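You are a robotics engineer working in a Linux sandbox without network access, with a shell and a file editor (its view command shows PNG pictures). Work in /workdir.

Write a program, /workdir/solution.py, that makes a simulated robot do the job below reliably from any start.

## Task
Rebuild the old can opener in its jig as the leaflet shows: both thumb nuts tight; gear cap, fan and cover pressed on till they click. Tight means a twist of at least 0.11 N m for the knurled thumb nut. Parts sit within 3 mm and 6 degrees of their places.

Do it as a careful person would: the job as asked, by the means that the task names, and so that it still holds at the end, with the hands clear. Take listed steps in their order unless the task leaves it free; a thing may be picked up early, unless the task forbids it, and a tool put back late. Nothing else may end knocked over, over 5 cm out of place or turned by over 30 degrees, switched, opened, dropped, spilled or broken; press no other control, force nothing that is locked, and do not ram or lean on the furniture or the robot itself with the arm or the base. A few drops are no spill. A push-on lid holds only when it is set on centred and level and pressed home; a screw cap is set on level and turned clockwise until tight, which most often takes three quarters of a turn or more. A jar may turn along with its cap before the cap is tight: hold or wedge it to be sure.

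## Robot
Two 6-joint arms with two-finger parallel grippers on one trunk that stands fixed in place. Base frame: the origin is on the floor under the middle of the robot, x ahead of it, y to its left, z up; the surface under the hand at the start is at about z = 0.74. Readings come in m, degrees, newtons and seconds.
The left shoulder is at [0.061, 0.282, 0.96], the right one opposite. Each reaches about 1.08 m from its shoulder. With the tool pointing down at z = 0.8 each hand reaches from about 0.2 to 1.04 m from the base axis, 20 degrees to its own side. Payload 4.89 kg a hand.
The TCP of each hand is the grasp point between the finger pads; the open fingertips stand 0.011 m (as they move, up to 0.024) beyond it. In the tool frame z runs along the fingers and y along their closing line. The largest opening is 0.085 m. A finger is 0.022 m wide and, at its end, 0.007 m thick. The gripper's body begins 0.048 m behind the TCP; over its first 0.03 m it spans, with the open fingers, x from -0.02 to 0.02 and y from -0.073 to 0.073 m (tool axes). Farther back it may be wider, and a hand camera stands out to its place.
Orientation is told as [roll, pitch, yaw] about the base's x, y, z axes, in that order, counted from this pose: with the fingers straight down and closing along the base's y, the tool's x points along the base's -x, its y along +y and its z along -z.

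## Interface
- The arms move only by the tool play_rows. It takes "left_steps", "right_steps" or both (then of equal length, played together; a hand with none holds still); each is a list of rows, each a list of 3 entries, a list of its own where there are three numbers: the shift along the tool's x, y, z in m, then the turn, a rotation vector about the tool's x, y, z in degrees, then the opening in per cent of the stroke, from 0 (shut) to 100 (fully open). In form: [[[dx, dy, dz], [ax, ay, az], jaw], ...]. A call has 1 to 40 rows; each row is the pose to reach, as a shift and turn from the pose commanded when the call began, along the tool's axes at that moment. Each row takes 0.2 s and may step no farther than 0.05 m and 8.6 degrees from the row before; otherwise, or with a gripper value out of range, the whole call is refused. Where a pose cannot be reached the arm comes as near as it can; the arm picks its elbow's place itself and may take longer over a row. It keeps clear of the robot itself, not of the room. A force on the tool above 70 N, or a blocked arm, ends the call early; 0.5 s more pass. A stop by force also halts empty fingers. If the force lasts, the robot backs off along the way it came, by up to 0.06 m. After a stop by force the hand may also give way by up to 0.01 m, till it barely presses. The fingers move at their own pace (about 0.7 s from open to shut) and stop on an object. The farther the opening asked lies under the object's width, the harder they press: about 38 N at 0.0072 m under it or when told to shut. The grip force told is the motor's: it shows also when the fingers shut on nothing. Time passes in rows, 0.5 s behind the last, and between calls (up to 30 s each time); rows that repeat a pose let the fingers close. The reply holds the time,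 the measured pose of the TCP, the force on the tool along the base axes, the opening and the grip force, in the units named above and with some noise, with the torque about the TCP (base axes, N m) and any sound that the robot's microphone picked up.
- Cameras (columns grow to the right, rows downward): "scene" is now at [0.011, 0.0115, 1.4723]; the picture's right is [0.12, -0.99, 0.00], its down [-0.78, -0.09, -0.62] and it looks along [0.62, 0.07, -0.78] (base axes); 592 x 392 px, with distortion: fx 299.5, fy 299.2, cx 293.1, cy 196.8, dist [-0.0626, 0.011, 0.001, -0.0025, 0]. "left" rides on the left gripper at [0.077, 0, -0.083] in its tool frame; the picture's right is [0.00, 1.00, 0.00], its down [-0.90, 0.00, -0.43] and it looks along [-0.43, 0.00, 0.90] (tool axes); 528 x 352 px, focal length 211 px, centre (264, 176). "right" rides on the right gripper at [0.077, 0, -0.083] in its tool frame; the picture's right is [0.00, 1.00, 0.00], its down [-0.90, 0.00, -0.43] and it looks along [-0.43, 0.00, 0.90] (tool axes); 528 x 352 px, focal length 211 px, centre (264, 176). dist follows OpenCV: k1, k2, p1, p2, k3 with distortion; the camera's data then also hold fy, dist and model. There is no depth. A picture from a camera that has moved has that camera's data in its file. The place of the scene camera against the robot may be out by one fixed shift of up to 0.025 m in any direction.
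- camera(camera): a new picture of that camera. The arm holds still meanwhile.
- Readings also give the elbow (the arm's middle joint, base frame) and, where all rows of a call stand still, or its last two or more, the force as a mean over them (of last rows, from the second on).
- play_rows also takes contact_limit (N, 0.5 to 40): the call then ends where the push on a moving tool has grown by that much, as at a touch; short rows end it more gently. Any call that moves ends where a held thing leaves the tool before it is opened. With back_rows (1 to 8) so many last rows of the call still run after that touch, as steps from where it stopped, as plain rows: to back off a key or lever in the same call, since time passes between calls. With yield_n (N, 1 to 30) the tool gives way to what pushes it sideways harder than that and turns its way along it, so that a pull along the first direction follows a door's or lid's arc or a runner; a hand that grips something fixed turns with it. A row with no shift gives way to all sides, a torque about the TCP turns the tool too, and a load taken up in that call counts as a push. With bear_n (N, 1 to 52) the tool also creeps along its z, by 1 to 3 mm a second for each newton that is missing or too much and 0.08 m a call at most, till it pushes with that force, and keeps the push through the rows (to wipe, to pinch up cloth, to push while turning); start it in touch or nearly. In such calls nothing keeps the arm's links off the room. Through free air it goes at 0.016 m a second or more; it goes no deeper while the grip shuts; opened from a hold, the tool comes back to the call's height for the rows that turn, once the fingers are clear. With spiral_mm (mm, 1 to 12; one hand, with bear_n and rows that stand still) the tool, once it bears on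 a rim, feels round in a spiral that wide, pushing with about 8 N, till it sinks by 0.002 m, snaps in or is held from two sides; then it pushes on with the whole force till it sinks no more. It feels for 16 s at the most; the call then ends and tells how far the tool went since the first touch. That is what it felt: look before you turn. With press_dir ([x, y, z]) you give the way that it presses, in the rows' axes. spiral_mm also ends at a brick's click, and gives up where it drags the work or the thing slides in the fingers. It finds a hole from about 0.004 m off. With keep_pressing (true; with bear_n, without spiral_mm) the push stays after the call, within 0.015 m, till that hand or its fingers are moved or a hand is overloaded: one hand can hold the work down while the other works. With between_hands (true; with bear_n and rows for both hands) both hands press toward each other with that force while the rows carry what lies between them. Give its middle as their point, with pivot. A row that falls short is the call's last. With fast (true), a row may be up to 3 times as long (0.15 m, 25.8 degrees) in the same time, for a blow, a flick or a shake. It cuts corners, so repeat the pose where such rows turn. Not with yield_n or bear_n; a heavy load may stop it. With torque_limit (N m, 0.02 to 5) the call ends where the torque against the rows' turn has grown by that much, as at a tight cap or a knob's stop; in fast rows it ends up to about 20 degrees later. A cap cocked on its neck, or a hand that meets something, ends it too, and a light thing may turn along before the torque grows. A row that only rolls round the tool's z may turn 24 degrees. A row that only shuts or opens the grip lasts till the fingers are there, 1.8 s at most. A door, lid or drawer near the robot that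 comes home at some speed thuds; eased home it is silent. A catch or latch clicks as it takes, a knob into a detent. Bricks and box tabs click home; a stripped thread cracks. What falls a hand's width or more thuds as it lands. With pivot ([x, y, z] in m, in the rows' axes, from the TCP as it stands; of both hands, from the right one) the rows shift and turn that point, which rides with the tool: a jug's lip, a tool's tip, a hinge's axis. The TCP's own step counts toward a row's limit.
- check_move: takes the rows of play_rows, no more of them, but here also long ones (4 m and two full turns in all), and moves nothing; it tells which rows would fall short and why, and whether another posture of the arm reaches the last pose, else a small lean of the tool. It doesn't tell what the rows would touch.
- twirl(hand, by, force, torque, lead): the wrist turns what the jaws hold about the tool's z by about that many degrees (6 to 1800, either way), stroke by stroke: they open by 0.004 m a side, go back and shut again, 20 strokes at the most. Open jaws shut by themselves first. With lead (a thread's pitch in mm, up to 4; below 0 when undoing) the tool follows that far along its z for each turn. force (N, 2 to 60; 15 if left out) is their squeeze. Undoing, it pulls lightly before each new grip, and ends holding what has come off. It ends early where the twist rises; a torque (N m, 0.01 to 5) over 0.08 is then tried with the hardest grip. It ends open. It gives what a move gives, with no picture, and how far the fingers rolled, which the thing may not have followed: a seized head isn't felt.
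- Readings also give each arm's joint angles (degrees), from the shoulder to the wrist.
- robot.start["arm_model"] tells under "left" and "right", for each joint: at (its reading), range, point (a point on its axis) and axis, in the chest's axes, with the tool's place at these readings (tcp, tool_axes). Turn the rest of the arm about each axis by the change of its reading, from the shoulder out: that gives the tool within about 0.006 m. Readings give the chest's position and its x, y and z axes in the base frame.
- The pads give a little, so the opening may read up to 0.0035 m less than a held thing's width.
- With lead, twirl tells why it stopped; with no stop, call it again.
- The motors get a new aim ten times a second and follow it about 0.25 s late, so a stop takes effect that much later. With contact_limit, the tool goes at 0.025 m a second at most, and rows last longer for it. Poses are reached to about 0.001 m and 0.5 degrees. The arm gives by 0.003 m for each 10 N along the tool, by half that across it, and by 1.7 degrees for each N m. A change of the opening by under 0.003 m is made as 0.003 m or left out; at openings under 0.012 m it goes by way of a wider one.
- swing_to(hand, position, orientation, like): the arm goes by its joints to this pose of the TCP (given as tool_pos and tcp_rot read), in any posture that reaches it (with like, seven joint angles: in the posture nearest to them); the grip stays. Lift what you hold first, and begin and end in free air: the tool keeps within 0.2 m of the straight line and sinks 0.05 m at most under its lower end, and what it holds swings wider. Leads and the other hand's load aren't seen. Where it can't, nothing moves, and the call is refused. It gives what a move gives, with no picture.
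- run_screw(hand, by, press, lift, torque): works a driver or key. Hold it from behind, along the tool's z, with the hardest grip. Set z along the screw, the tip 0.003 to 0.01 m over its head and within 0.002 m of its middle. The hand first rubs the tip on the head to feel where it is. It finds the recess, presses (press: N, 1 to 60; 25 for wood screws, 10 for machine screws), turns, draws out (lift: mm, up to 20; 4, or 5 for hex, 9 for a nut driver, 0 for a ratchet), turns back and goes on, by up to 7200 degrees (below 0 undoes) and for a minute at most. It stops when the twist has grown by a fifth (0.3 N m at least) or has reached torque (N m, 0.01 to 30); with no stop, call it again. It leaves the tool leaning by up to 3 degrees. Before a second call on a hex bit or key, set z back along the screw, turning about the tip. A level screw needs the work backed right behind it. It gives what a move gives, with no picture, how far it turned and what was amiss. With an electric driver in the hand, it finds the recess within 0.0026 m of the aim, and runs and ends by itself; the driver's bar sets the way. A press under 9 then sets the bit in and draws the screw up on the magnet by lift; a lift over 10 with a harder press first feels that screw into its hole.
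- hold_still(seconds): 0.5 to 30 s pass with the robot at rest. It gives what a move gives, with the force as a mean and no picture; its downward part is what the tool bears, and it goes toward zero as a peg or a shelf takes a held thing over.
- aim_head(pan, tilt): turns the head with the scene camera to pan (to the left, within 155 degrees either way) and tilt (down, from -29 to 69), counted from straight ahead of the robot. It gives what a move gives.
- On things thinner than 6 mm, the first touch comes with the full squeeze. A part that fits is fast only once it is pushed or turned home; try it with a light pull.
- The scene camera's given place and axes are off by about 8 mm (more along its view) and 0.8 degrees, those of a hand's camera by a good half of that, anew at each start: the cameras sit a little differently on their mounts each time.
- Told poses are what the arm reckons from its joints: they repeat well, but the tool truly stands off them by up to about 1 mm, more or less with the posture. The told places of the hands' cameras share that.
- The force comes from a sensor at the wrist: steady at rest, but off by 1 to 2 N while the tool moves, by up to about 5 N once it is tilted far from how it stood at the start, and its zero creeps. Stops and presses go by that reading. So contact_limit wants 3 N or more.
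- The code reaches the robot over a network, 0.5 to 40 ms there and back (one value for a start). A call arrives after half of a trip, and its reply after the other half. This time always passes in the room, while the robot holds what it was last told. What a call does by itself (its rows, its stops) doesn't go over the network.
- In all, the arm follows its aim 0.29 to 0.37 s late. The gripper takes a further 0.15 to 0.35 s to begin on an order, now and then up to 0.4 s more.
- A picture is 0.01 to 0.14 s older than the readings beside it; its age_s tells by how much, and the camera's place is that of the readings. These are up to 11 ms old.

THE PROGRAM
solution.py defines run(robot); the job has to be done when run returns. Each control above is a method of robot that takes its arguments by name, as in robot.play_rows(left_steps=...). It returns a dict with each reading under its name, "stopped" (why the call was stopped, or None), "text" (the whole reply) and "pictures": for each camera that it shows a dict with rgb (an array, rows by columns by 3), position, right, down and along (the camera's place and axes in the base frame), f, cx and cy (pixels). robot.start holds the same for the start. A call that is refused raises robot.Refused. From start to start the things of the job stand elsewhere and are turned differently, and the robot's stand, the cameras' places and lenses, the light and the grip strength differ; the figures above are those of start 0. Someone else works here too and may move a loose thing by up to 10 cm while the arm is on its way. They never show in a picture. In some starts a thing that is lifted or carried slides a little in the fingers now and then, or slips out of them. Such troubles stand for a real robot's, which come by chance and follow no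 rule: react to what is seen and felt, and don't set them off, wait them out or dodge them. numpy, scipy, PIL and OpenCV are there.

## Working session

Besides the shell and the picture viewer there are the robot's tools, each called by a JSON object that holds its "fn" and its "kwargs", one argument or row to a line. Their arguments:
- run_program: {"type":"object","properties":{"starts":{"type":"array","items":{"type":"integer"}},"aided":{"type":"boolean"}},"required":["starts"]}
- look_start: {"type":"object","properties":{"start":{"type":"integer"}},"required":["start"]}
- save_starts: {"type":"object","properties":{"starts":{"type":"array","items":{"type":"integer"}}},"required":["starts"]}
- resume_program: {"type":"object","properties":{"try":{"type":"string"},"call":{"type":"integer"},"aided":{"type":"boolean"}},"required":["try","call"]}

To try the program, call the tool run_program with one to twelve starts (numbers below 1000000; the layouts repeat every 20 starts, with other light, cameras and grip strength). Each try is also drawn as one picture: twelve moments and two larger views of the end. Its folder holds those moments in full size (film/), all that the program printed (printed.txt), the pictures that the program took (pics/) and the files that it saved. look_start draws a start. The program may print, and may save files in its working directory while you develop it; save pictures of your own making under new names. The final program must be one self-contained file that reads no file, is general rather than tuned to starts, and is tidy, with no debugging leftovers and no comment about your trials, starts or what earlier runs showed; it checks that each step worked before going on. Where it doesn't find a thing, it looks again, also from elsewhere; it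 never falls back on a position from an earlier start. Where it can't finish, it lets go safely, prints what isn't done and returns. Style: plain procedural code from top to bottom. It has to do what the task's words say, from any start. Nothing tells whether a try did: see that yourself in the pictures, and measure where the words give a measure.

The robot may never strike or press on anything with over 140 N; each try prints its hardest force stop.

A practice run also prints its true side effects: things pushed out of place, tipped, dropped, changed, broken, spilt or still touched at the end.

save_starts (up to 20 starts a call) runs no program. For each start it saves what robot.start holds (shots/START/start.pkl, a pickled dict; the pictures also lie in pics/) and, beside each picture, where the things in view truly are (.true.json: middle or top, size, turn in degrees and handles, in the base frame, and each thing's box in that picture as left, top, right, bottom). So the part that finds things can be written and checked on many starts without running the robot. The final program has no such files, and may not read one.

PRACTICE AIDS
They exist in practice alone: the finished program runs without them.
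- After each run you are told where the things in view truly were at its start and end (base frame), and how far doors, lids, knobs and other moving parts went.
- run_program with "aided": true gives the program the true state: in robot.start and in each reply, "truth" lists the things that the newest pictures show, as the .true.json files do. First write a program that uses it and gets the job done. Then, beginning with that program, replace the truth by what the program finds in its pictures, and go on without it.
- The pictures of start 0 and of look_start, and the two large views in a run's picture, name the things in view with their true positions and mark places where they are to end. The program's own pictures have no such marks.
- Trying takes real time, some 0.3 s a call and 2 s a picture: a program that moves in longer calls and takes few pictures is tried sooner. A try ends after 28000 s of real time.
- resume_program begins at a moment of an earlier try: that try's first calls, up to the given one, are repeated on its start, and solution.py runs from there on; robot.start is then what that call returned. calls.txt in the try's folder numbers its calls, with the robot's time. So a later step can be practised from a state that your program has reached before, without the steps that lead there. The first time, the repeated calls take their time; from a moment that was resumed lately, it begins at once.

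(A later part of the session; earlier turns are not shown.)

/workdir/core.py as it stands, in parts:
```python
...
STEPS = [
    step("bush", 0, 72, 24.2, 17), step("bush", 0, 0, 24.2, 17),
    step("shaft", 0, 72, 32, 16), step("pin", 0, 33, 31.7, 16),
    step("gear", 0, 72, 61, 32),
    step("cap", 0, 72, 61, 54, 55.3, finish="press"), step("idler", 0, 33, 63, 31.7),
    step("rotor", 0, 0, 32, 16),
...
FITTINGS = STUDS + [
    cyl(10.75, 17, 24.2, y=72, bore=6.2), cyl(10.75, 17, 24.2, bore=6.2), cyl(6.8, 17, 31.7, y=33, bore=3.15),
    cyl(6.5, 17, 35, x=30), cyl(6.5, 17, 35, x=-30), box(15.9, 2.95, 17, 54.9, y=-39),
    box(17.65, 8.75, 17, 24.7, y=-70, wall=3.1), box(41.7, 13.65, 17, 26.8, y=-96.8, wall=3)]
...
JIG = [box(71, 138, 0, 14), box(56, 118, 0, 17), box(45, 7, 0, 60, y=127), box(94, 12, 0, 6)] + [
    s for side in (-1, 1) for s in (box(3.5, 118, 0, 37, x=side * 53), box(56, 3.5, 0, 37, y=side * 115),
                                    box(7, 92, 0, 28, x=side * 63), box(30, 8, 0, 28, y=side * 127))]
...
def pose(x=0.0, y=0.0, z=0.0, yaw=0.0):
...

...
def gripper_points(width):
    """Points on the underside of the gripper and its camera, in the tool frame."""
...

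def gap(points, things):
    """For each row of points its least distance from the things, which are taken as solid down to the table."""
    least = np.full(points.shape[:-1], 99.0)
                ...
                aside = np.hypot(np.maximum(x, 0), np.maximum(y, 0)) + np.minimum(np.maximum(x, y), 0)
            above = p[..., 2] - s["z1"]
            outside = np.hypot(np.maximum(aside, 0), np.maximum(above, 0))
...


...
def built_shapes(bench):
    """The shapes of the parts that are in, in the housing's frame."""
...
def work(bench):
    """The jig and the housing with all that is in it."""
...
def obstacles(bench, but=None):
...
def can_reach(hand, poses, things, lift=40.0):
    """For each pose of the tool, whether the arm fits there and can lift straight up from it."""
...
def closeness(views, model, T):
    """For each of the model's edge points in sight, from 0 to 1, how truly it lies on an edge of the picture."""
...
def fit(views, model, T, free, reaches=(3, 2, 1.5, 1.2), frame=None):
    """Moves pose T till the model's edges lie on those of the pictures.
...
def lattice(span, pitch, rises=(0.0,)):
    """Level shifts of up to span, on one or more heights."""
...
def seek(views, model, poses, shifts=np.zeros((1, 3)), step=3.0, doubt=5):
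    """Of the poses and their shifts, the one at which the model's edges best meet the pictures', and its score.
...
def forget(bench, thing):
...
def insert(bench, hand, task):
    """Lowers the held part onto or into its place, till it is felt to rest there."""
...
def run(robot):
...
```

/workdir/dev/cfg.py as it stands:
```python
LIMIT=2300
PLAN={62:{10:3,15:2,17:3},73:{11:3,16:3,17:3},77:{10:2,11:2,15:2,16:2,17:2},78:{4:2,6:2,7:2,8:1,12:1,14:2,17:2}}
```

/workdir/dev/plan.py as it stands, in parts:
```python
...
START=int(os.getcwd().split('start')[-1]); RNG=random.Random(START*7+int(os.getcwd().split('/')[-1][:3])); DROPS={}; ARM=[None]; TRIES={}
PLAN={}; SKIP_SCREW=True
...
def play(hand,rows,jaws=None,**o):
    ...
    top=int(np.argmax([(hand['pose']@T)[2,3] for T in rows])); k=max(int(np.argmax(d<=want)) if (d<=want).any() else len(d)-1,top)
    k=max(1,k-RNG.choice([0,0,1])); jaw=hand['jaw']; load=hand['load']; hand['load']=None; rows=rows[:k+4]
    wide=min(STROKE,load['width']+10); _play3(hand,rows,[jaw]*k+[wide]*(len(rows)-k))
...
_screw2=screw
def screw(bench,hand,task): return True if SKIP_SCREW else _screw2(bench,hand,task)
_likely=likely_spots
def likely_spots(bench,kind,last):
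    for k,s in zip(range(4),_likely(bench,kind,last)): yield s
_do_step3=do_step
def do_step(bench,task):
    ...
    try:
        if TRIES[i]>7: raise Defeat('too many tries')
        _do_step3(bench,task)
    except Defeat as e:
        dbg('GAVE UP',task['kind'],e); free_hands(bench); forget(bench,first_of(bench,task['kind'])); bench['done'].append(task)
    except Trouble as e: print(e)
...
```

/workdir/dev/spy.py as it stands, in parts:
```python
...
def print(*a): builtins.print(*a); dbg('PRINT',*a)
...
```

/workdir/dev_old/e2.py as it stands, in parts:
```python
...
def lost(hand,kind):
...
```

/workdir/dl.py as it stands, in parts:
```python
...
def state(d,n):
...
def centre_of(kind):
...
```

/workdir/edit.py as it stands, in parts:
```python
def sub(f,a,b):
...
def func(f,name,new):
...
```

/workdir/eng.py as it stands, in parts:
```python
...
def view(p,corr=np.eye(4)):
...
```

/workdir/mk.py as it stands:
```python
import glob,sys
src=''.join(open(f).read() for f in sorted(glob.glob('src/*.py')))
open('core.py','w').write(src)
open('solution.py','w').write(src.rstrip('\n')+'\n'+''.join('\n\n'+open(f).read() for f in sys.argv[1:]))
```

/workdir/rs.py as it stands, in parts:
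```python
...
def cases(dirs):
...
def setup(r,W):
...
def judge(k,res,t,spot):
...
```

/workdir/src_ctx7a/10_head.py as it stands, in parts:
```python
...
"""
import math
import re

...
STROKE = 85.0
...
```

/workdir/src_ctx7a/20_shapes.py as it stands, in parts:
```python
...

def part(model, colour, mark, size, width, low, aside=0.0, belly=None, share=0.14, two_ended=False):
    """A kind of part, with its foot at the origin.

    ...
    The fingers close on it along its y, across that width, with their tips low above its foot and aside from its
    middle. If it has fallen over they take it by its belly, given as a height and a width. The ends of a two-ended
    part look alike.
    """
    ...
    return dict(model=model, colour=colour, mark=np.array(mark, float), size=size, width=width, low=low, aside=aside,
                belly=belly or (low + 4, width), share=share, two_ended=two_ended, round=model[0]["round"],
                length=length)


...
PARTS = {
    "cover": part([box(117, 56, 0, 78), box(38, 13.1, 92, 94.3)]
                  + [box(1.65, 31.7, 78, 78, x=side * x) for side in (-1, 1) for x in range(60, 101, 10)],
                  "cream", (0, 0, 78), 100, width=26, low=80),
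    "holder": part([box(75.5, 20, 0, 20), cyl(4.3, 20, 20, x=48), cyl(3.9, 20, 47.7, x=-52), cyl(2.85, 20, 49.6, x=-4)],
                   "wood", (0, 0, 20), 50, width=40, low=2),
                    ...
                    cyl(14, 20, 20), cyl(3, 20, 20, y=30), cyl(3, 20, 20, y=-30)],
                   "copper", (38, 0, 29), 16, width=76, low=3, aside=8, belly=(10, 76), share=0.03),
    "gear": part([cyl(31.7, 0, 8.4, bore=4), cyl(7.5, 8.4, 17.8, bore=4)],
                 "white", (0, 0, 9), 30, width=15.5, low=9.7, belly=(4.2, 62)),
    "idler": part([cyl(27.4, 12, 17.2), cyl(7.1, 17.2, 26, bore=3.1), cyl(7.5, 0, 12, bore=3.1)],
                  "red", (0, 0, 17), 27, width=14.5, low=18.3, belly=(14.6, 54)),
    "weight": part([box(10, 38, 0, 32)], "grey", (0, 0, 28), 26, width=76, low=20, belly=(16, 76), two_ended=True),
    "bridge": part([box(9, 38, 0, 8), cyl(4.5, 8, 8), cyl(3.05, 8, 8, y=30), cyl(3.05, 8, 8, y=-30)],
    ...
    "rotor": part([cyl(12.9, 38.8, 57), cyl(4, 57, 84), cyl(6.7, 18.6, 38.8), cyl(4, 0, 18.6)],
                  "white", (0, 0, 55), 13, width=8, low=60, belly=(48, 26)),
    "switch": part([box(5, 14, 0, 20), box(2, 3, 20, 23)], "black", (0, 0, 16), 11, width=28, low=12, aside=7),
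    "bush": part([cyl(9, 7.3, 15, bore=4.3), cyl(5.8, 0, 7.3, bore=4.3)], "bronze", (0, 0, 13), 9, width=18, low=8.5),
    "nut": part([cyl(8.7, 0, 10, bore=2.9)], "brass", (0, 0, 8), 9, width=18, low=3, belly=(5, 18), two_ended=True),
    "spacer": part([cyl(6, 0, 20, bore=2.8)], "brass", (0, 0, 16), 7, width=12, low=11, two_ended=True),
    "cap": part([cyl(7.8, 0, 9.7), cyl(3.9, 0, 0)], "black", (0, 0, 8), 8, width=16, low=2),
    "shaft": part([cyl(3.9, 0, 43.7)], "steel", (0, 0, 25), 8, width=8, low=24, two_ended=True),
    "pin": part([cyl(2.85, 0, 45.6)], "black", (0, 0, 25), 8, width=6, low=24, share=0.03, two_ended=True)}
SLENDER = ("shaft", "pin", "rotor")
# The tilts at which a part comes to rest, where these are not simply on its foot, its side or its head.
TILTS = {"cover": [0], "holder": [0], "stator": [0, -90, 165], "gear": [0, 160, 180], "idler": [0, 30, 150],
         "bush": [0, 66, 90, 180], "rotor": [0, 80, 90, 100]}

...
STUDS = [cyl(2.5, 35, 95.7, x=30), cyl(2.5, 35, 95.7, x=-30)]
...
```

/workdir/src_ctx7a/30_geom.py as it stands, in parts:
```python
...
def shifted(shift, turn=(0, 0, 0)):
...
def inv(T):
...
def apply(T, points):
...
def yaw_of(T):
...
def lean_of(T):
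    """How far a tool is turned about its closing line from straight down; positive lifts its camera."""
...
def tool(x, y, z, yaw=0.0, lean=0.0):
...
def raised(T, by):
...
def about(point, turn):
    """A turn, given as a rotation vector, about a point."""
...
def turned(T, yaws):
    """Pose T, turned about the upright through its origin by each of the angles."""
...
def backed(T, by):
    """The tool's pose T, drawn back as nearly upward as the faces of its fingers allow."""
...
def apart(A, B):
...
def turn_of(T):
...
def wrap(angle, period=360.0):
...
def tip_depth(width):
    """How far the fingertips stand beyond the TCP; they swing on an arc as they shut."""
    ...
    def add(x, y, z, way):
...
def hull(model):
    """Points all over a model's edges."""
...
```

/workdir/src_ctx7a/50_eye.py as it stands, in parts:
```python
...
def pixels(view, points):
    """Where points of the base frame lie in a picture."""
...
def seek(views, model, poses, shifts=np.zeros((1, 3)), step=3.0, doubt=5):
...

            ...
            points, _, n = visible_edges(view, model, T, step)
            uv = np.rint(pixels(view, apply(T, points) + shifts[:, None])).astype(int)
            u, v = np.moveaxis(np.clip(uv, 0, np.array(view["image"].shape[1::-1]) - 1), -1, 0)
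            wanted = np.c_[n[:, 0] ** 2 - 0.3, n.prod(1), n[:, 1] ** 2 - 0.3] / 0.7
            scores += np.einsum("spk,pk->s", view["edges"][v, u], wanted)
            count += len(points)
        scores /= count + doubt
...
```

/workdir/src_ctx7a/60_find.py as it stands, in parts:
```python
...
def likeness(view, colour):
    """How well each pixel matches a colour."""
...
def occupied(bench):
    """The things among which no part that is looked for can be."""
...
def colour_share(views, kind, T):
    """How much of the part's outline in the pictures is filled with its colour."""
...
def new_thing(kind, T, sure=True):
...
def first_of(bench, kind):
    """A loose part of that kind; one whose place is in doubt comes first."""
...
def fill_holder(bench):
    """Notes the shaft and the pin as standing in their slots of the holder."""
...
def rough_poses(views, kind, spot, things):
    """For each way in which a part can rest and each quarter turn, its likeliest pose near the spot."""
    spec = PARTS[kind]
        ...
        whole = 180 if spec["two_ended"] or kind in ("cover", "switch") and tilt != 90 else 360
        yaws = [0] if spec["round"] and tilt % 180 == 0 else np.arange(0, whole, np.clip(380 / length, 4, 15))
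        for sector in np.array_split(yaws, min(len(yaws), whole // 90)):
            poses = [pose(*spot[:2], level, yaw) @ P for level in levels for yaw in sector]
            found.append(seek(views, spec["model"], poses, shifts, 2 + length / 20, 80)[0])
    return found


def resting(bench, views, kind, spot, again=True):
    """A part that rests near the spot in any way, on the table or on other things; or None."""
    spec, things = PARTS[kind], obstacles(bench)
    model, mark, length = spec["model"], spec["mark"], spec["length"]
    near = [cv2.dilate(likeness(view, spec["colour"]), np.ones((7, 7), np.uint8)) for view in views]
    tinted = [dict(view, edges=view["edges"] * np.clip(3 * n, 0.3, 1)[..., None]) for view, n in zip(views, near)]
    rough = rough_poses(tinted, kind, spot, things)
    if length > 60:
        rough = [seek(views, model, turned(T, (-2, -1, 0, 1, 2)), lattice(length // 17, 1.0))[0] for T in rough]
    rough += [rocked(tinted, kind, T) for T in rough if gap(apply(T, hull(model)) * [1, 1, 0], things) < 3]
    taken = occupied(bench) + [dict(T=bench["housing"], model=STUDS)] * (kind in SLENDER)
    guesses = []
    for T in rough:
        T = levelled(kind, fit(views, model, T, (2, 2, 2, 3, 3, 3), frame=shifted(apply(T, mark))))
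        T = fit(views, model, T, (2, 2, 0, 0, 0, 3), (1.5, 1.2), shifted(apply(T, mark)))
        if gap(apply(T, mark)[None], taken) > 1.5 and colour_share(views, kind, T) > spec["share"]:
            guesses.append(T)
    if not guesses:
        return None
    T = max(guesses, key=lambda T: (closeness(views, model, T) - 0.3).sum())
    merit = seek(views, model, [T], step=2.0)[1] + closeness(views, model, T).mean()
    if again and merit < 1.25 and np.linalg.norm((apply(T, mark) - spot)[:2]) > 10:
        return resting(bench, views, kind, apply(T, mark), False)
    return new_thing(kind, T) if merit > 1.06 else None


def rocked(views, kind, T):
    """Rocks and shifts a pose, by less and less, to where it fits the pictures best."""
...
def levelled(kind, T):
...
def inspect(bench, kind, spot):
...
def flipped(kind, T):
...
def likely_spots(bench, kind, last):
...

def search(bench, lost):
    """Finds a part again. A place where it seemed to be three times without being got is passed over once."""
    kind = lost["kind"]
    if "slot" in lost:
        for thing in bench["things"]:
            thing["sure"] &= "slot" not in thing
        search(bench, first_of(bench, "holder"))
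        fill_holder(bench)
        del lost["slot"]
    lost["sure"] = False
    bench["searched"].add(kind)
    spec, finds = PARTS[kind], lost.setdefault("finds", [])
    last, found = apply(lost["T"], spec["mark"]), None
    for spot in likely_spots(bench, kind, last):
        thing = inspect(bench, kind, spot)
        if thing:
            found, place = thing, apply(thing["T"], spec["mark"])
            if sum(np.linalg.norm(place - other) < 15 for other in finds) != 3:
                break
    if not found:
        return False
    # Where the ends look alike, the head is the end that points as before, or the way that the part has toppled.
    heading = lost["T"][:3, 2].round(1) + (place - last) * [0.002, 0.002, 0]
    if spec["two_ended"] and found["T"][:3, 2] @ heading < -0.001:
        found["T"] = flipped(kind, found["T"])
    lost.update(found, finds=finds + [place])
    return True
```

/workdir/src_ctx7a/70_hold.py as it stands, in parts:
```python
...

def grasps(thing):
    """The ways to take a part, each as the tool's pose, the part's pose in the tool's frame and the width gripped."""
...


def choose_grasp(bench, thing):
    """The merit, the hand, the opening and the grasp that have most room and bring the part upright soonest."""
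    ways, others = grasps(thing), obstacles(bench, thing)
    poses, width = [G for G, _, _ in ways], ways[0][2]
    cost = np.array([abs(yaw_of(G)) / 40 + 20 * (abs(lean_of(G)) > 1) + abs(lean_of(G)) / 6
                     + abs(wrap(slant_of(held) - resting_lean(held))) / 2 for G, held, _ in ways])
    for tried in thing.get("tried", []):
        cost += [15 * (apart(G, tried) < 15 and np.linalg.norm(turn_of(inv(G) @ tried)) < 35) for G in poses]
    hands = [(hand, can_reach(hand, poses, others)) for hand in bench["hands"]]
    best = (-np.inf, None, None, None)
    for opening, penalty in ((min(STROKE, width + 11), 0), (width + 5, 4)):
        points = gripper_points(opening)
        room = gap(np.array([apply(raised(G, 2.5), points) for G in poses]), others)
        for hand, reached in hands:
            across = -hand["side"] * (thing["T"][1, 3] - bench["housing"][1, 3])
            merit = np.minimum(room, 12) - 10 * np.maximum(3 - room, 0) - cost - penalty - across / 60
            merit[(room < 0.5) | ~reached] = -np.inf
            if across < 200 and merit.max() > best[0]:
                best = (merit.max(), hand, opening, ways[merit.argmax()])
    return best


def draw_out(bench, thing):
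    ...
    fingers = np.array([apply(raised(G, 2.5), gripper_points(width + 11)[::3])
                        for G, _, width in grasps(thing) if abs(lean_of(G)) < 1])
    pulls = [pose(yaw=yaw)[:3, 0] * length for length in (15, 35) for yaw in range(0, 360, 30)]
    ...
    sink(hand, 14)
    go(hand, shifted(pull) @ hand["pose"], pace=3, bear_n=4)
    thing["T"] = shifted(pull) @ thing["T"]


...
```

View /workdir/v/a.png

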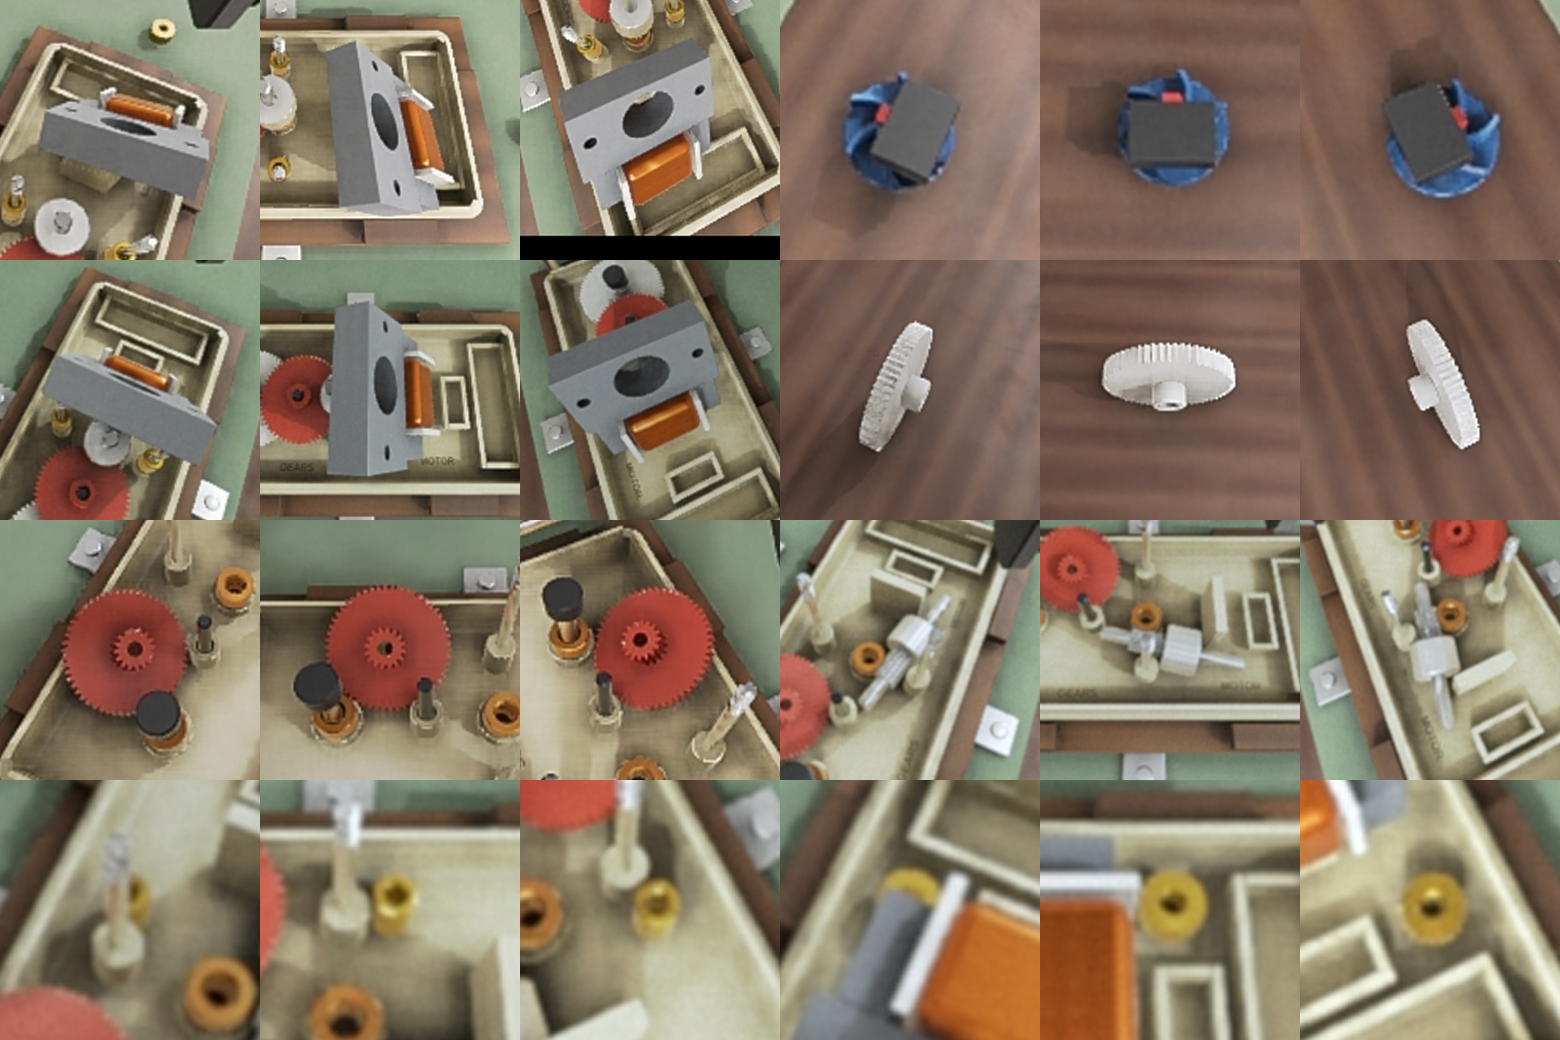

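```bash
cd /workdir && cat edit.py && cat > /tmp/e.py <<'E'
import sys; sys.path.insert(0,'/workdir')
from edit import *
f='src/20_shapes.py'
sub(f,'aside=0.0, belly=None, share','aside=0.0, bellies=(), share')
sub(f,"If it has fallen over they take it by its belly, given as a height and a width. The ends of a two-ended\n    part look alike.","If it has fallen over they take it by one of its bellies, each given as a height and a width. The ends\n    of a two-ended part look alike.")
sub(f,'''                belly=belly or (low + 4, width), share=share, two_ended=two_ended, round=model[0]["round"],''','''                bellies=bellies or [(low + 4, width)], share=share, two_ended=two_ended, round=model[0]["round"],''')
sub(f,'belly=(10, 76)','bellies=[(10, 76)]')
sub(f,'belly=(4.2, 62)','bellies=[(4.2, 62), (21, 15.5)]')
sub(f,'belly=(14.6, 54)','bellies=[(14.6, 54), (4, 15), (-1, 15)]')
sub(f,'''"grey", (0, 0, 28), 26, width=76, low=20, belly=(16, 76), two_ended=True),''','''"grey", (0, 0, 28), 26, width=76, low=20, bellies=[(16, 76)],
                   two_ended=True),''')
sub(f,'belly=(48, 26)','bellies=[(48, 26), (70, 8), (82, 8), (26, 13.4), (5, 8)]')
sub(f,'''"brass", (0, 0, 8), 9, width=18, low=3, belly=(5, 18), two_ended=True),''','''"brass", (0, 0, 8), 9, width=18, low=3, bellies=[(5, 18)],
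                two_ended=True),''')
sub(f,'''"steel", (0, 0, 25), 8, width=8, low=24, two_ended=True),''','''"steel", (0, 0, 25), 8, width=8, low=24, bellies=[(28, 8), (42, 8), (2, 8)],
                  two_ended=True),''')
sub(f,'''"black", (0, 0, 25), 8, width=6, low=24, share=0.03, two_ended=True)}''','''"black", (0, 0, 25), 8, width=6, low=24, bellies=[(28, 6), (44, 6), (2, 6)],
                share=0.03, two_ended=True)}''')
sub(f,'''"stator": [0, -90, 165], "gear": [0, 160, 180], "idler": [0, 30, 150],
         "bush": [0, 66, 90, 180], "rotor": [0, 80, 90, 100]}''','''"stator": [0, 55, -90, 165], "gear": [0, 90, 159, 180],
         "idler": [0, 31, 90, 157, 180], "bush": [0, 66, 90, 180], "rotor": [0, 77, 90, 105]}''')
f='src/60_find.py'
func(f,'resting','''def resting(bench, views, kind, spot, again=True):
    """A part that rests near the spot in any way, on the table or on other things; or None."""
    spec, things = PARTS[kind], obstacles(bench)
    model, mark, length = spec["model"], spec["mark"], spec["length"]
    near = [cv2.dilate(likeness(view, spec["colour"]), np.ones((7, 7), np.uint8)) for view in views]
    tinted = [dict(view, edges=view["edges"] * np.clip(3 * n, 0.3, 1)[..., None]) for view, n in zip(views, near)]
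    rough = rough_poses(tinted, kind, spot, things)
    if length > 60:
        rough = [seek(views, model, turned(T, (-2, -1, 0, 1, 2)), lattice(length // 17, 1.0))[0] for T in rough]
    leaning = [rocked(tinted, kind, T) for T in rough if gap(apply(T, hull(model)) * [1, 1, 0], things) < 3]
    taken = occupied(bench) + [dict(T=bench["housing"], model=STUDS)] * (kind in SLENDER)
    guesses = []
    for T, give in [(T, 0) for T in rough] + [(T, 3) for T in rough + leaning]:
        T = levelled(kind, fit(views, model, T, (2, 2, 2, give, give, 3), frame=shifted(apply(T, mark))))
        T = fit(views, model, T, (2, 2, 0, 0, 0, 3), (1.5, 1.2), shifted(apply(T, mark)))
        if gap(apply(T, mark)[None], taken) > 1.5 and colour_share(views, kind, T) > spec["share"]:
            guesses.append(((closeness(views, model, T) - 0.3 - 0.02 * give).sum(), T))
    if not guesses:
        return None
    T = max(guesses, key=lambda guess: guess[0])[1]
    merit = seek(views, model, [T], step=2.0)[1] + closeness(views, model, T).mean()
    if again and merit < 1.25 and np.linalg.norm((apply(T, mark) - spot)[:2]) > 10:
        return resting(bench, views, kind, apply(T, mark), False)
    return dict(new_thing(kind, T), merit=merit) if merit > 1.06 else None
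''')
func(f,'search','''def search(bench, lost):
    """Finds a part again. It looks further while what it has is a poor likeness, or was reached for in vain."""
    kind = lost["kind"]
    if "slot" in lost:
        for thing in bench["things"]:
            thing["sure"] &= "slot" not in thing
        search(bench, first_of(bench, "holder"))
        fill_holder(bench)
        del lost["slot"]
    lost["sure"] = False
    bench["searched"].add(kind)
    mark, places = PARTS[kind]["mark"], lost.setdefault("places", [])
    last, found = apply(lost["T"], mark), None
    for count, spot in enumerate(likely_spots(bench, kind, last)):
        thing = inspect(bench, kind, spot)
        if thing:
            thing["merit"] -= 0.1 * sum(np.linalg.norm(apply(thing["T"], mark) - place) < 25 for place in places)
            found = max(found or thing, thing, key=lambda guess: guess["merit"])
        if found and found["merit"] > 1.27 - 0.025 * count:
            break
    if not found:
        return False
    places.append(apply(found["T"], mark))
    # Where the ends look alike, the head is the end that points as before, or the way that the part has toppled.
    heading = lost["T"][:3, 2].round(1) + (places[-1] - last) * [0.002, 0.002, 0]
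    if PARTS[kind]["two_ended"] and found["T"][:3, 2] @ heading < -0.001:
        found["T"] = flipped(kind, found["T"])
    lost.update(found)
    return True
''')
f='src/30_geom.py'
sub(f,'''def gap(points, things):
    """For each row of points its least distance from the things, which are taken as solid down to the table."""''','''def gap(points, things, undercut=False):
    """For each row of points its least distance from the things; unless undercut, they are solid down to the table."""''')
sub(f,'''above = p[..., 2] - s["z1"]''','''above = np.maximum(p[..., 2] - s["z1"], s["z0"] - p[..., 2]) if undercut else p[..., 2] - s["z1"]''')
f='src/70_hold.py'
func(f,'askew','''def slopes(thing):
    """The turns by which a part may be taken as off the level, as when it rests on the edge of something."""
    spec, T = PARTS[thing["kind"]], thing["T"]
    ups = [[0, 0, 1] - T[2, 1] * T[:3, 1]] + [T[:3, 2] * np.sign(T[2, 2])] * int(0.8 < abs(T[2, 2]) < 0.9999)
    turns = [Rotation.align_vectors([up], [[0, 0, 1]])[0].as_rotvec(degrees=True) for up in ups]
    return [about(apply(T, spec["mark"]), turn) for turn in turns]
''') 
sub(f,'def grasps(thing):','def grasps(thing, slope):')
func(f,'grasps','''def grasps(thing, slope):
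    """The ways to take a part, each as the tool's pose, the part's pose in the tool's frame and the width gripped."""
    spec, T = PARTS[thing["kind"]], inv(slope) @ thing["T"]
    upright, free = T[2, 2] > 0.99, spec["round"] and abs(T[2, 2]) > 0.99
    poses = turned(T, range(0, 360, 10) if free else (0, 180) if upright and thing["kind"] != "stator" else (0,))
    floor = apply(thing["T"], hull(spec["model"]))[:, 2].min()
    ways = []
    for height, width in [(spec["low"], spec["width"])] if upright else spec["bellies"]:
        tip = tip_depth(width)
        fingers = [(x, side * (width / 2 + y), tip - z) for x in (-11, 0, 11) for side in (-1, 1) for y in (2, 7)
                   for z in (0, 6, 12, 20, 30)]
        for P, back in itertools.product(poses, [0] if free else [0, 180]):
            yaw = wrap(yaw_of(P) + back)
            for lean in (0, -12, 12, -24, 24) if upright else (-35, -20, 0, 20, 40, 55):
                if upright:
                    tips = apply(P, [spec["aside"], 0, height + 11 * abs(math.sin(math.radians(lean)))])
                    G = slope @ tool(*tips, yaw, lean) @ shifted([0, 0, -tip])
                else:
                    shift = [6 * free * np.sign(lean), 0, 4 - tip]
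                    G = slope @ tool(*apply(P, [0, 0, height]), yaw, lean) @ shifted(shift)
                G = backed(G, max(0.0, floor - 0.5 - apply(G, fingers)[:, 2].min()))
                if abs(yaw) < 170 and (upright or gap(apply(G, fingers), [thing], undercut=True) > 0.3):
                    ways.append((G, inv(G) @ slope @ P, width))
    return ways
''')
func(f,'choose_grasp','''def choose_grasp(bench, thing):
    """The merit, the hand, the opening and the grasp that have most room and bring the part upright soonest."""
    ways, others = [way for slope in slopes(thing) for way in grasps(thing, slope)], obstacles(bench, thing)
    poses, widths = [G for G, _, _ in ways], np.array([width for _, _, width in ways])
    cost = np.array([abs(yaw_of(G)) / 40 + 20 * (abs(lean_of(G)) > 1) + abs(lean_of(G)) / 6
                     + abs(wrap(slant_of(held) - resting_lean(held))) / 2 for G, held, _ in ways])
    for tried in thing.get("tried", []):
        cost += [15 * (apart(G, tried) < 15 and np.linalg.norm(turn_of(inv(G) @ tried)) < 35) for G in poses]
    hands = [(hand, can_reach(hand, poses, others)) for hand in bench["hands"]]
    best = (-np.inf, None, None, None)
    for spare, penalty in ((11, 0), (5, 4)):
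        points = {width: gripper_points(min(STROKE, width + spare)) for width in set(widths)}
        room = gap(np.array([apply(raised(G, 2.5), points[width]) for G, _, width in ways]), others)
        for hand, reached in hands:
            across = -hand["side"] * (thing["T"][1, 3] - bench["housing"][1, 3])
            merit = np.minimum(room, 12) - 10 * np.maximum(3 - room, 0) - cost - penalty - across / 60
            merit[(room < 0.5) | ~reached] = -np.inf
            if across < 200 and merit.max() > best[0]:
                best = (merit.max(), hand, min(STROKE, widths[merit.argmax()] + spare), ways[merit.argmax()])
    return best
''')
sub(f,'''for G, _, width in grasps(thing) if abs(lean_of(G)) < 1])''','''for G, _, width in grasps(thing, slopes(thing)[0]) if abs(lean_of(G)) < 9])''')
sub(f,'pace=3, bear_n=4)','pace=3, bear_n=4, contact_limit=15)')
sub('src/10_head.py','import math\n','import itertools\nimport math\n')
E
python3 /tmp/e.py && python3 mk.py && cat > t40.py <<'E'
from rs import *
hands=state('030_start73',476)['hands']
want={(a.split(':')[0],int(a.split(':')[1])) for a in sys.argv[1:]}
for d,n,r,t,W in cases(sorted({w[0] for w in want})):
    if (d,n) not in want: continue
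    b,V=setup(r,W); b['hands']=hands; t0=time.time(); th=resting(b,V,r['kind'],r['spot']); t1=time.time()
    s='%s:%d %s %s %.0fs'%(d[4:],n,r['kind'],judge(r['kind'],th,t,r['spot']),t1-t0)
    if th:
        m,h,o,g=choose_grasp(b,th); s+=' merit %.2f grasp %.0f'%(th['merit'],m)
        if g: s+=' %s open %.0f yaw %.0f lean %.0f slant %.0f at %s %.1fs'%(h['name'],o,yaw_of(g[0]),lean_of(g[0]),slant_of(g[1]),apply(inv(g[1]),[0,0,tip_depth(g[2])]).round(),time.time()-t1)
    print(s,flush=True)
E
(python3 t40.py 030_start78:568 030_start78:321 030_start78:343 030_start78:444 030_start78:693 030_start78:246 030_start78:735 > o1 & python3 t40.py  030_start77:293 030_start62:230 030_start73:563 030_start73:583 030_start73:517 023_start10:311 030_start77:245 > o2; wait); cat o1 o2
```

```text
def sub(f,a,b):
    f='/workdir/src/'+f; s=open(f).read(); assert s.count(a)==1,(f,a,s.count(a)); open(f,'w').write(s.replace(a,b))
def func(f,name,new):
    import re
    f='/workdir/src/'+f; s=open(f).read(); m=re.search(r'^def %s\(.*?(?=^def |^# ---|\Z)'%name,s,re.S|re.M); assert m,name
    open(f,'w').write(s[:m.start()]+(new.strip('\n')+'\n\n\n' if new else '')+s[m.end():])Traceback (most recent call last):
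  File "/tmp/e.py", line 4, in <module>
    sub(f,'aside=0.0, belly=None, share','aside=0.0, bellies=(), share')
    ~~~^^^^^^^^^^^^^^^^^^^^^^^^^^^^^^^^^^^^^^^^^^^^^^^^^^^^^^^^^^^^^^^^^
  File "/workdir/edit.py", line 2, in sub
    f='/workdir/src/'+f; s=open(f).read(); assert s.count(a)==1,(f,a,s.count(a)); open(f,'w').write(s.replace(a,b))
                           ~~~~^^^
FileNotFoundError: [Errno 2] No such file or directory: '/workdir/src/src/20_shapes.py'
python3.13: can't open file '/workdir/t40.py': [Errno 2] No such file or directory
python3.13: can't open file '/workdir/t40.py': [Errno 2] No such file or directory
```

```bash
cd /workdir && sed -i "s#'src/#'#g" /tmp/e.py && python3 /tmp/e.py && python3 mk.py && cat > t40.py <<'E'
from rs import *
hands=state('030_start73',476)['hands']
want={(a.split(':')[0],int(a.split(':')[1])) for a in sys.argv[1:]}
for d,n,r,t,W in cases(sorted({w[0] for w in want})):
    if (d,n) not in want: continue
    b,V=setup(r,W); b['hands']=hands; t0=time.time(); th=resting(b,V,r['kind'],r['spot']); t1=time.time()
    s='%s:%d %s %s %.0fs'%(d[4:],n,r['kind'],judge(r['kind'],th,t,r['spot']),t1-t0)
    if th:
        m,h,o,g=choose_grasp(b,th); s+=' merit %.2f grasp %.0f'%(th['merit'],m)
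        if g: s+=' %s open %.0f yaw %.0f lean %.0f slant %.0f at %s %.1fs'%(h['name'],o,yaw_of(g[0]),lean_of(g[0]),slant_of(g[1]),apply(inv(g[1]),[0,0,tip_depth(g[2])]).round(),time.time()-t1)
    print(s.replace('np.float64',''),flush=True)
E
(timeout 560 python3 t40.py 030_start78:568 030_start78:321 030_start78:343 030_start78:444 030_start78:693 030_start78:246 030_start78:735 > o1 2>&1 & timeout 560 python3 t40.py  030_start77:293 030_start62:230 030_start73:563 030_start73:583 030_start73:517 023_start10:311 030_start77:245 > o2 2>&1; wait); cat o1 o2
```

```text
python3.13: can't open file '/workdir/t40.py': [Errno 2] No such file or directory
python3.13: can't open file '/workdir/t40.py': [Errno 2] No such file or directoryTraceback (most recent call last):
  File "/tmp/e.py", line 79, in <module>
    sub(f,'''def gap(points, things):
    ~~~^^^^^^^^^^^^^^^^^^^^^^^^^^^^^^
        """For each row of points its least distance from the things, which are taken as solid down to the table."""''','''def gap(points, things, undercut=False):
        ^^^^^^^^^^^^^^^^^^^^^^^^^^^^^^^^^^^^^^^^^^^^^^^^^^^^^^^^^^^^^^^^^^^^^^^^^^^^^^^^^^^^^^^^^^^^^^^^^^^^^^^^^^^^^^^^^^^^^^^^^^^^^^^^^^^^^^^^^^^^^^^^^^^^^^^^^^^
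        """For each row of points its least distance from the things; unless undercut, they are solid down to the table."""''')
        ^^^^^^^^^^^^^^^^^^^^^^^^^^^^^^^^^^^^^^^^^^^^^^^^^^^^^^^^^^^^^^^^^^^^^^^^^^^^^^^^^^^^^^^^^^^^^^^^^^^^^^^^^^^^^^^^^^^^^^^
  File "/workdir/edit.py", line 2, in sub
    f='/workdir/src/'+f; s=open(f).read(); assert s.count(a)==1,(f,a,s.count(a)); open(f,'w').write(s.replace(a,b))
                                                  ^^^^^^^^^^^^^
AssertionError: ('/workdir/src/30_geom.py', 'def gap(points, things):\n    """For each row of points its least distance from the things, which are taken as solid down to the table."""', 0)
```

```bash
cd /workdir && grep -l "^def gap" src/* && cp src_ctx7a/* src/ && sed -i "s#30_geom.py#35_room.py#" /tmp/e.py && python3 /tmp/e.py && python3 mk.py; cat > t40.py <<'E'
from rs import *
hands=state('030_start73',476)['hands']
want={(a.split(':')[0],int(a.split(':')[1])) for a in sys.argv[1:]}
for d,n,r,t,W in cases(sorted({w[0] for w in want})):
    if (d,n) not in want: continue
    b,V=setup(r,W); b['hands']=hands; t0=time.time(); th=resting(b,V,r['kind'],r['spot']); t1=time.time()
    s='%s:%d %s %s %.0fs'%(d[4:],n,r['kind'],judge(r['kind'],th,t,r['spot']),t1-t0)
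    if th:
        m,h,o,g=choose_grasp(b,th); s+=' merit %.2f grasp %.0f'%(th['merit'],m)
        if g: s+=' %s open %.0f yaw %.0f lean %.0f slant %.0f at %s %.1fs'%(h['name'],o,yaw_of(g[0]),lean_of(g[0]),slant_of(g[1]),apply(inv(g[1]),[0,0,tip_depth(g[2])]).round(),time.time()-t1)
    print(s.replace('np.float64',''),flush=True)
E
(timeout 560 python3 t40.py 030_start78:568 030_start78:321 030_start78:343 030_start78:444 030_start78:693 030_start78:246 030_start78:735 > o1 2>&1 & timeout 560 python3 t40.py  030_start77:293 030_start62:230 030_start73:563 030_start73:583 030_start73:517 023_start10:311 030_start77:245 > o2 2>&1; wait); cat o1 o2
```

```text
src/35_room.py
start78:246 gear ('ok', (1.5229873850954567), (1.5, 90, 90)) 6s merit 1.48 grasp -11 left open 73 yaw -1 lean -35 slant 55 at [3. 0. 2.] 0.0s
start78:321 idler ('ok', (32.937061192522904), (1.6, 154, 154)) 131s merit 1.59 grasp -75 left open 26 yaw -21 lean -60 slant 145 at [-7.  0. -1.] 0.8s
start78:343 idler ('WRONG', (9.006728048632384), (2.1, 31, 152)) 113s merit 1.47 grasp -16 left open 26 yaw -48 lean 3 slant 24 at [-0. -0. 23.] 0.2s
start78:444 rotor ('ok', (24.068236329236974), (1.7, 90, 90)) 194s merit 1.25 grasp -62 left open 13 yaw 77 lean -0 slant 90 at [ 4.  0. 82.] 0.1s
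start78:568 spacer ('MISS', (16.76007159889243), None) 6s
start78:693 nut ('ok', (25.397876080897568), (2.3, 0, 180)) 10s merit 1.43 grasp -inf
start78:735 nut ('MISS', (3.9102736283324093), None) 4s
start10:311 nut ('ok', (1.4119126493511962), (0.9, 90, 90)) 5s merit 1.18 grasp -inf
start62:230 stator ('neg', (71.62681062283869), None) 554s
```

```bash
cd /workdir && cat > t41.py <<'E'
from rs import *
import core,cProfile,pstats
for d,n,r,t,W in cases(['030_start78']):
    if n==568:
        b,V=setup(r,W); k='spacer'; m=PARTS[k]['model']; T=pose(*(np.array(t['centre'])*1000-[0,0,10])); T=fit(V,m,T,(2,2,2,0,0,0))
        print(apply(inv(b['housing']),T[:3,3]),seek(V,m,[T],step=2.0)[1],closeness(V,m,T).mean(),colour_share(V,k,T),gap(apply(T,PARTS[k]['mark'])[None],occupied(b)))
        near = [cv2.dilate(likeness(view, 'brass'), np.ones((7, 7), np.uint8)) for view in V]
        tinted = [dict(view, edges=view["edges"] * np.clip(3 * n, 0.3, 1)[..., None]) for view, n in zip(V, near)]
        for P in rough_poses(tinted,k,r['spot'],obstacles(b)): print(apply(inv(b['housing'])@P,[0,0,10]),P[2,2].round(2),seek(tinted,m,[P],step=3.0,doubt=80)[1].round(2),round(colour_share(V,k,P),2))
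        print('true',seek(tinted,m,[T],step=3.0,doubt=80)[1])
    if n==321:
        b,V=setup(r,W); cProfile.run('resting(b,V,"idler",r["spot"])','p.out'); pstats.Stats('p.out').sort_stats('cumtime').print_stats(14)
E
timeout 560 python3 t41.py | cut -c1-150 | grep -v "^$"
```

```text
Fri Dec 25 07:22:50 2026    p.out
         38062051 function calls (38062043 primitive calls) in 139.114 seconds
   Ordered by: cumulative time
   List reduced from 238 to 14 due to restriction <14>
   ncalls  tottime  percall  cumtime  percall filename:lineno(function)
        1    0.000    0.000  139.114  139.114 {built-in method builtins.exec}
        1    0.000    0.000  139.114  139.114 <string>:1(<module>)
        1    0.003    0.003  139.114  139.114 /workdir/core.py:856(resting)
      113   34.069    0.301  135.004    1.195 /workdir/core.py:635(seek)
        1    0.014    0.014  106.364  106.364 /workdir/core.py:837(rough_poses)
    62694   33.855    0.001   52.487    0.001 /workdir/core.py:528(pixels)
    12744    0.494    0.000   36.924    0.003 /workdir/core.py:560(visible_edges)
       14    0.005    0.000   28.739    2.053 /workdir/core.py:882(rocked)
    12744    1.347    0.000   21.582    0.002 /workdir/core.py:539(in_sight)
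   486011   19.186    0.000   19.280    0.000 /workdir/core.py:156(apply)
   191160   12.013    0.000   18.160    0.000 /workdir/core.py:257(hidden)
    12801    1.534    0.000   11.974    0.001 /workdir/core.py:219(edge_points)
[ 34.86 -16.93  14.85] 0.6592514662028167 0.6135631065101909 0.5871315598487854 25.84804286165283
[ 23.3  -14.38  58.  ] 1.0 0.31 0.34
[32.27  0.82 30.  ] 0.0 0.28 0.21
[33.61 -5.44 36.  ] 0.0 0.26 0.24
true 0.3836646358570713
```

```bash
cd /workdir && cat > /tmp/e.py <<'E'
import sys; sys.path.insert(0,'/workdir')
from edit import *
f='50_eye.py'
sub(f,'''            uv = np.rint(pixels(view, apply(T, points) + shifts[:, None])).astype(int)
            u, v = np.moveaxis(np.clip(uv, 0, np.array(view["image"].shape[1::-1]) - 1), -1, 0)
            wanted = np.c_[n[:, 0] ** 2 - 0.3, n.prod(1), n[:, 1] ** 2 - 0.3] / 0.7
            scores += np.einsum("spk,pk->s", view["edges"][v, u], wanted)
''','''            (fx, fy), (cx, cy), (rows, columns, _) = view["f"], view["centre"] + 0.5, view["edges"].shape
            lens = np.array([[fx, 0, cx], [0, fy, cy], [0, 0, 1]]) @ view["T"][:3, :3].T
            fixed, moved = np.float32(lens @ (apply(T, points) - view["T"][:3, 3]).T), np.float32(lens @ shifts.T)
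            x, y, z = fixed[:, None] + moved[..., None]
            u, v = (np.clip(k / z, 0, size - 1).astype(np.int32) for k, size in ((x, columns), (y, rows)))
            met = view["edges"].reshape(-1, 3).take(v * columns + u, 0).reshape(len(shifts), -1)
            scores += met @ np.float32(np.c_[n[:, 0] ** 2 - 0.3, n.prod(1), n[:, 1] ** 2 - 0.3] / 0.7).ravel()
''')
f='60_find.py'
sub(f,'''        yaws = [0] if spec["round"] and tilt % 180 == 0 else np.arange(0, whole, np.clip(380 / length, 4, 15))
''','''        swing = abs(math.sin(math.radians(tilt))) + 1e-9 if spec["round"] else 1.0
        yaws = np.arange(0, whole, np.clip(380 / length, 4, 15) / swing)
''')
sub(f,'''            found.append(seek(views, spec["model"], poses, shifts, 2 + length / 20, 80)[0])
    return found
''','''            found.append(seek([dict(v, screens=[]) for v in views], spec["model"], poses, shifts, 2 + length / 20, 80))
    return [T for T, _ in sorted(found, key=lambda guess: -guess[1])[:7]]
''')
sub(f,'"""For each way in which a part can rest and each quarter turn, its likeliest pose near the spot."""','"""The likeliest poses of a part near the spot, at most one for each way of resting and each quarter turn."""')
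E
python3 /tmp/e.py && python3 mk.py
(timeout 560 python3 t40.py 030_start78:568 030_start78:321 030_start78:343 030_start78:444 030_start78:693 030_start78:246 030_start73:563 030_start73:583 030_start73:517 > o1 2>&1 & timeout 560 python3 t40.py  030_start77:293 030_start62:254 030_start77:245 030_start77:317 > o2 2>&1; wait); cat o1 o2
```

```text
start73:517 weight ('ok', (10.867804299665414), (0.4, 90, 90)) 3s merit 1.21 grasp -41 right open 85 yaw -60 lean -0 slant 90 at [ 4. -0. 16.] 0.0s
start73:563 weight ('ok', (11.432562957721471), (0.5, 90, 90)) 1s merit 1.50 grasp -14 right open 85 yaw -0 lean 55 slant -35 at [ 1.  0. 13.] 0.0s
start73:583 weight ('ok', (9.994312638915494), (0.6, 90, 90)) 1s merit 1.53 grasp -10 right open 85 yaw 0 lean -35 slant 55 at [ 3. -0. 14.] 0.0s
start78:246 gear ('ok', (1.5229873850954567), (1.5, 90, 90)) 1s merit 1.48 grasp -11 left open 73 yaw -1 lean -35 slant 55 at [ 3. -0.  2.] 0.0s
start78:321 idler ('ok', (32.937061192522904), (1.5, 153, 154)) 19s merit 1.58 grasp -78 left open 26 yaw -22 lean -60 slant 145 at [-7. -0. -1.] 0.7s
start78:343 idler ('WRONG', (9.006728048632384), (2.2, 31, 152)) 17s merit 1.47 grasp -17 left open 26 yaw -46 lean 3 slant 24 at [ 0. -0. 23.] 0.2s
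start78:444 rotor ('ok', (24.068236329236974), (1.8, 90, 90)) 43s merit 1.24 grasp -63 left open 13 yaw 77 lean 0 slant 90 at [ 4. -0. 82.] 0.1s
start78:568 spacer ('ok', (16.76007159889243), (1.6, 0, 0)) 4s merit 1.28 grasp -inf
start78:693 nut ('WRONG', (25.397876080897568), (1.2, 9, 180)) 3s merit 1.48 grasp -inf
start62:254 stator ('WRONG', (23.82838796358674), (5.4, 131, 53)) 54s merit 1.15 grasp -34 right open 85 yaw -88 lean 0 slant 133 at [ 3.  0. 13.] 0.0s
start77:245 stator ('ok', (35.79910506441808), (0.9, 14, 13)) 33s merit 1.46 grasp -16 right open 85 yaw 66 lean -0 slant -13 at [-1.  0.  6.] 0.0s
start77:293 stator ('far', (40.540843602470915), None) 97s
start77:317 stator ('ok', (18.02635308118787), (0.6, 64, 64)) 42s merit 1.51 grasp -14 right open 85 yaw 90 lean -20 slant 44 at [ 3. -0.  7.] 0.0s
```

```bash
cd /workdir && cat > t42.py <<'E'
from dl import *
import core
rng=np.random.default_rng(0); b0=state('030_start73',476); 
for i in map(int,sys.argv[1:]):
    k=STEPS[i]['kind']; b=dict(b0,things=[],done=STEPS[:i]); m=PARTS[k]['model']; W=[work(b)]; s=''
    for tilt in (0,90):
        if tilt==0 and k in SLENDER: continue
        n=ok=dr=0
        while n<30:
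            P=shifted([0,0,0],[0,tilt,0])@shifted(-centre_of(k)); P=raised(P,17.3-apply(P,hull(m))[:,2].min())
            T=b['housing']@pose(rng.uniform(-49,49),rng.uniform(-110,110),0,rng.uniform(0,360))@P
            pts=apply(T,np.vstack([hull(m),centre_of(k)]))
            if gap(pts+[0,0,1],[dict(T=b['housing'],model=JIG+FITTINGS)])<0.2 or b['done'] and gap(pts,[dict(T=b['housing'],model=built_shapes(b))],True)<0: continue
            n+=1; ok+=choose_grasp(b,new_thing(k,T))[3] is not None
        s+=' tilt%d %d%%'%(tilt,100*ok/n)
    print(i,k,s,flush=True)
E
(timeout 560 python3 t42.py 0 2 3 5 7 > o1 2>&1 & timeout 560 python3 t42.py 8 12 14 15 > o2 2>&1; wait); cat o1 o2
```

```text
0 bush  tilt0 80% tilt90 13%
2 shaft  tilt90 26%
3 pin  tilt90 30%
5 cap  tilt0 3% tilt90 3%
7 rotor  tilt90 43%
8 spacer  tilt0 33% tilt90 3%
12 nut  tilt0 0% tilt90 0%
14 fan  tilt0 0% tilt90 0%
15 switch  tilt0 0% tilt90 0%
```

```bash
cd /workdir && for d in runs/019* runs/02[0-9]* runs/030*; do [ -f $d/out.txt ] && awk -v d=$(basename $d) '/left the tool/{f=1; row=$7; n=$1; next} f&&/inspect/{s=$0; sub(/.*TRUE/,"",s); print d,n,"row",row,$4,s; f=0}' $d/out.txt; done | cut -c1-120; cat runs/019*/out.txt runs/02[0-9]*/out.txt runs/030*/out.txt | grep -c " pick [a-z]* \(left\|right\)"
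```

```text
019_start13 #158 row row rotor #164 t307 inspect rotor spot [-91.06 114.71  55.  ] -> [-82.7   91.03  10.41] axis [-0.28
019_start13 #309 row row bridge #315 t686 inspect bridge spot [  67.05 -271.89    8.  ] -> [  66.01 -271.99    0.  ] axi
020_start16 #717 row row cap  [([-187.0, 220.0, 5.0], 180)]  cpu0
020_start16 #916 row row spacer  [([-106.0, 194.0, 10.0], 180), ([-20.0, -297.0, 10.0], 0)]  cpu0
020_start16 #1280 row row bridge  [([-96.0, -316.0, 4.0], 0)]  cpu3
020_start19 #96 row row bush  [([201.0, 315.0, 8.0], 65), ([-121.0, 28.0, 7.0], 0)]  cpu1
020_start19 #1135 row row weight  [([177.0, -137.0, 16.0], 0)]  cpu2
020_start19 #1151 row row weight  [([114.0, -183.0, 16.0], 0)]  cpu2
022_start4 #166 row row rotor  [([172.0, -82.0, 42.0], 0)]  cpu13
022_start5 #100 row row pin  [([19.0, 276.0, 23.0], 90)]  cpu2
022_start5 #337 row row rotor  [([-35.0, 264.0, 42.0], 0)]  cpu10
022_start6 #671 row row nut  [([31.0, 0.0, 87.0], 0), ([154.0, -89.0, 5.0], 180)]  cpu0
022_start6 #707 row row nut  [([31.0, 0.0, 87.0], 0), ([152.0, -96.0, 5.0], 180)]  cpu0
023_start10 #58 row row bush  [([-144.0, -45.0, 7.0], 0), ([138.0, 125.0, 7.0], 0)]  cpu6
023_start10 #166 row row cap  [([71.0, 326.0, 5.0], 0)]  cpu1
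023_start10 #283 row row nut  [([-145.0, -452.0, 5.0], 0), ([151.0, -181.0, 9.0], 90)]  cpu4
023_start10 #429 row row nut  [([-145.0, -452.0, 5.0], 0), ([-122.0, -197.0, 5.0], 0)]  cpu0
029_start46 #90 row row shaft  [([11.0, 229.0, 4.0], 90)]  cpu1
029_start46 #129 row row shaft  [([13.0, 222.0, 4.0], 90)]  cpu1
029_start46 #150 row row shaft  [([-210.0, 188.0, 4.0], 90)]  cpu1
029_start56 #351 row row weight  [([-74.0, -197.0, 16.0], 0)]  cpu2
030_start73 #111 row row bush  [([150.0, 334.0, 8.0], 65)]  cpu1
030_start73 #370 row row nut  [([29.0, 1.0, 92.0], 0), ([-84.0, -92.0, 5.0], 0)]  cpu11
030_start73 #446 row row weight  [([159.0, -93.0, 10.0], 90)]  cpu16
030_start73 #524 row row weight  [([112.0, -58.0, 16.0], 180)]  cpu8
030_start73 #537 row row weight  [([134.0, -24.0, 10.0], 90)]  cpu4
030_start73 #663 row row cover  [([-187.0, 381.0, 56.0], 90)]  cpu9
030_start77 #897 row row fan  [([-4.0, -93.0, 31.0], 176)]  cpu34
759
```

```bash
cd /workdir
python3 - <<'E'
s=open('/workdir/dev/plan.py').read()
s=s.replace("k=max(1,k-RNG.choice([0,0,1]));","k=RNG.randint(5,top+2);")
s=s.replace("forget(bench,first_of(bench,task['kind'])); bench","bench").replace("TRIES[i]>7","TRIES[i]>9")
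s=s.replace("return True if SKIP_SCREW else","return True if START in PLAN else")
s=s.replace("zip(range(4),","zip(range(9),")
open('/workdir/dev/plan.py','w').write(s)
open('/workdir/dev/cfg.py','w').write("LIMIT=2000\nPLAN={82:{4:3,6:3,7:2,5:1},97:{10:2,11:2,15:2,16:3},99:{2:1,3:1,8:1,12:1,14:2,17:2}}\n")
E
python3 mk.py dev/spy.py dev/plan.py dev/cfg.py
```

```text
(no output)
```

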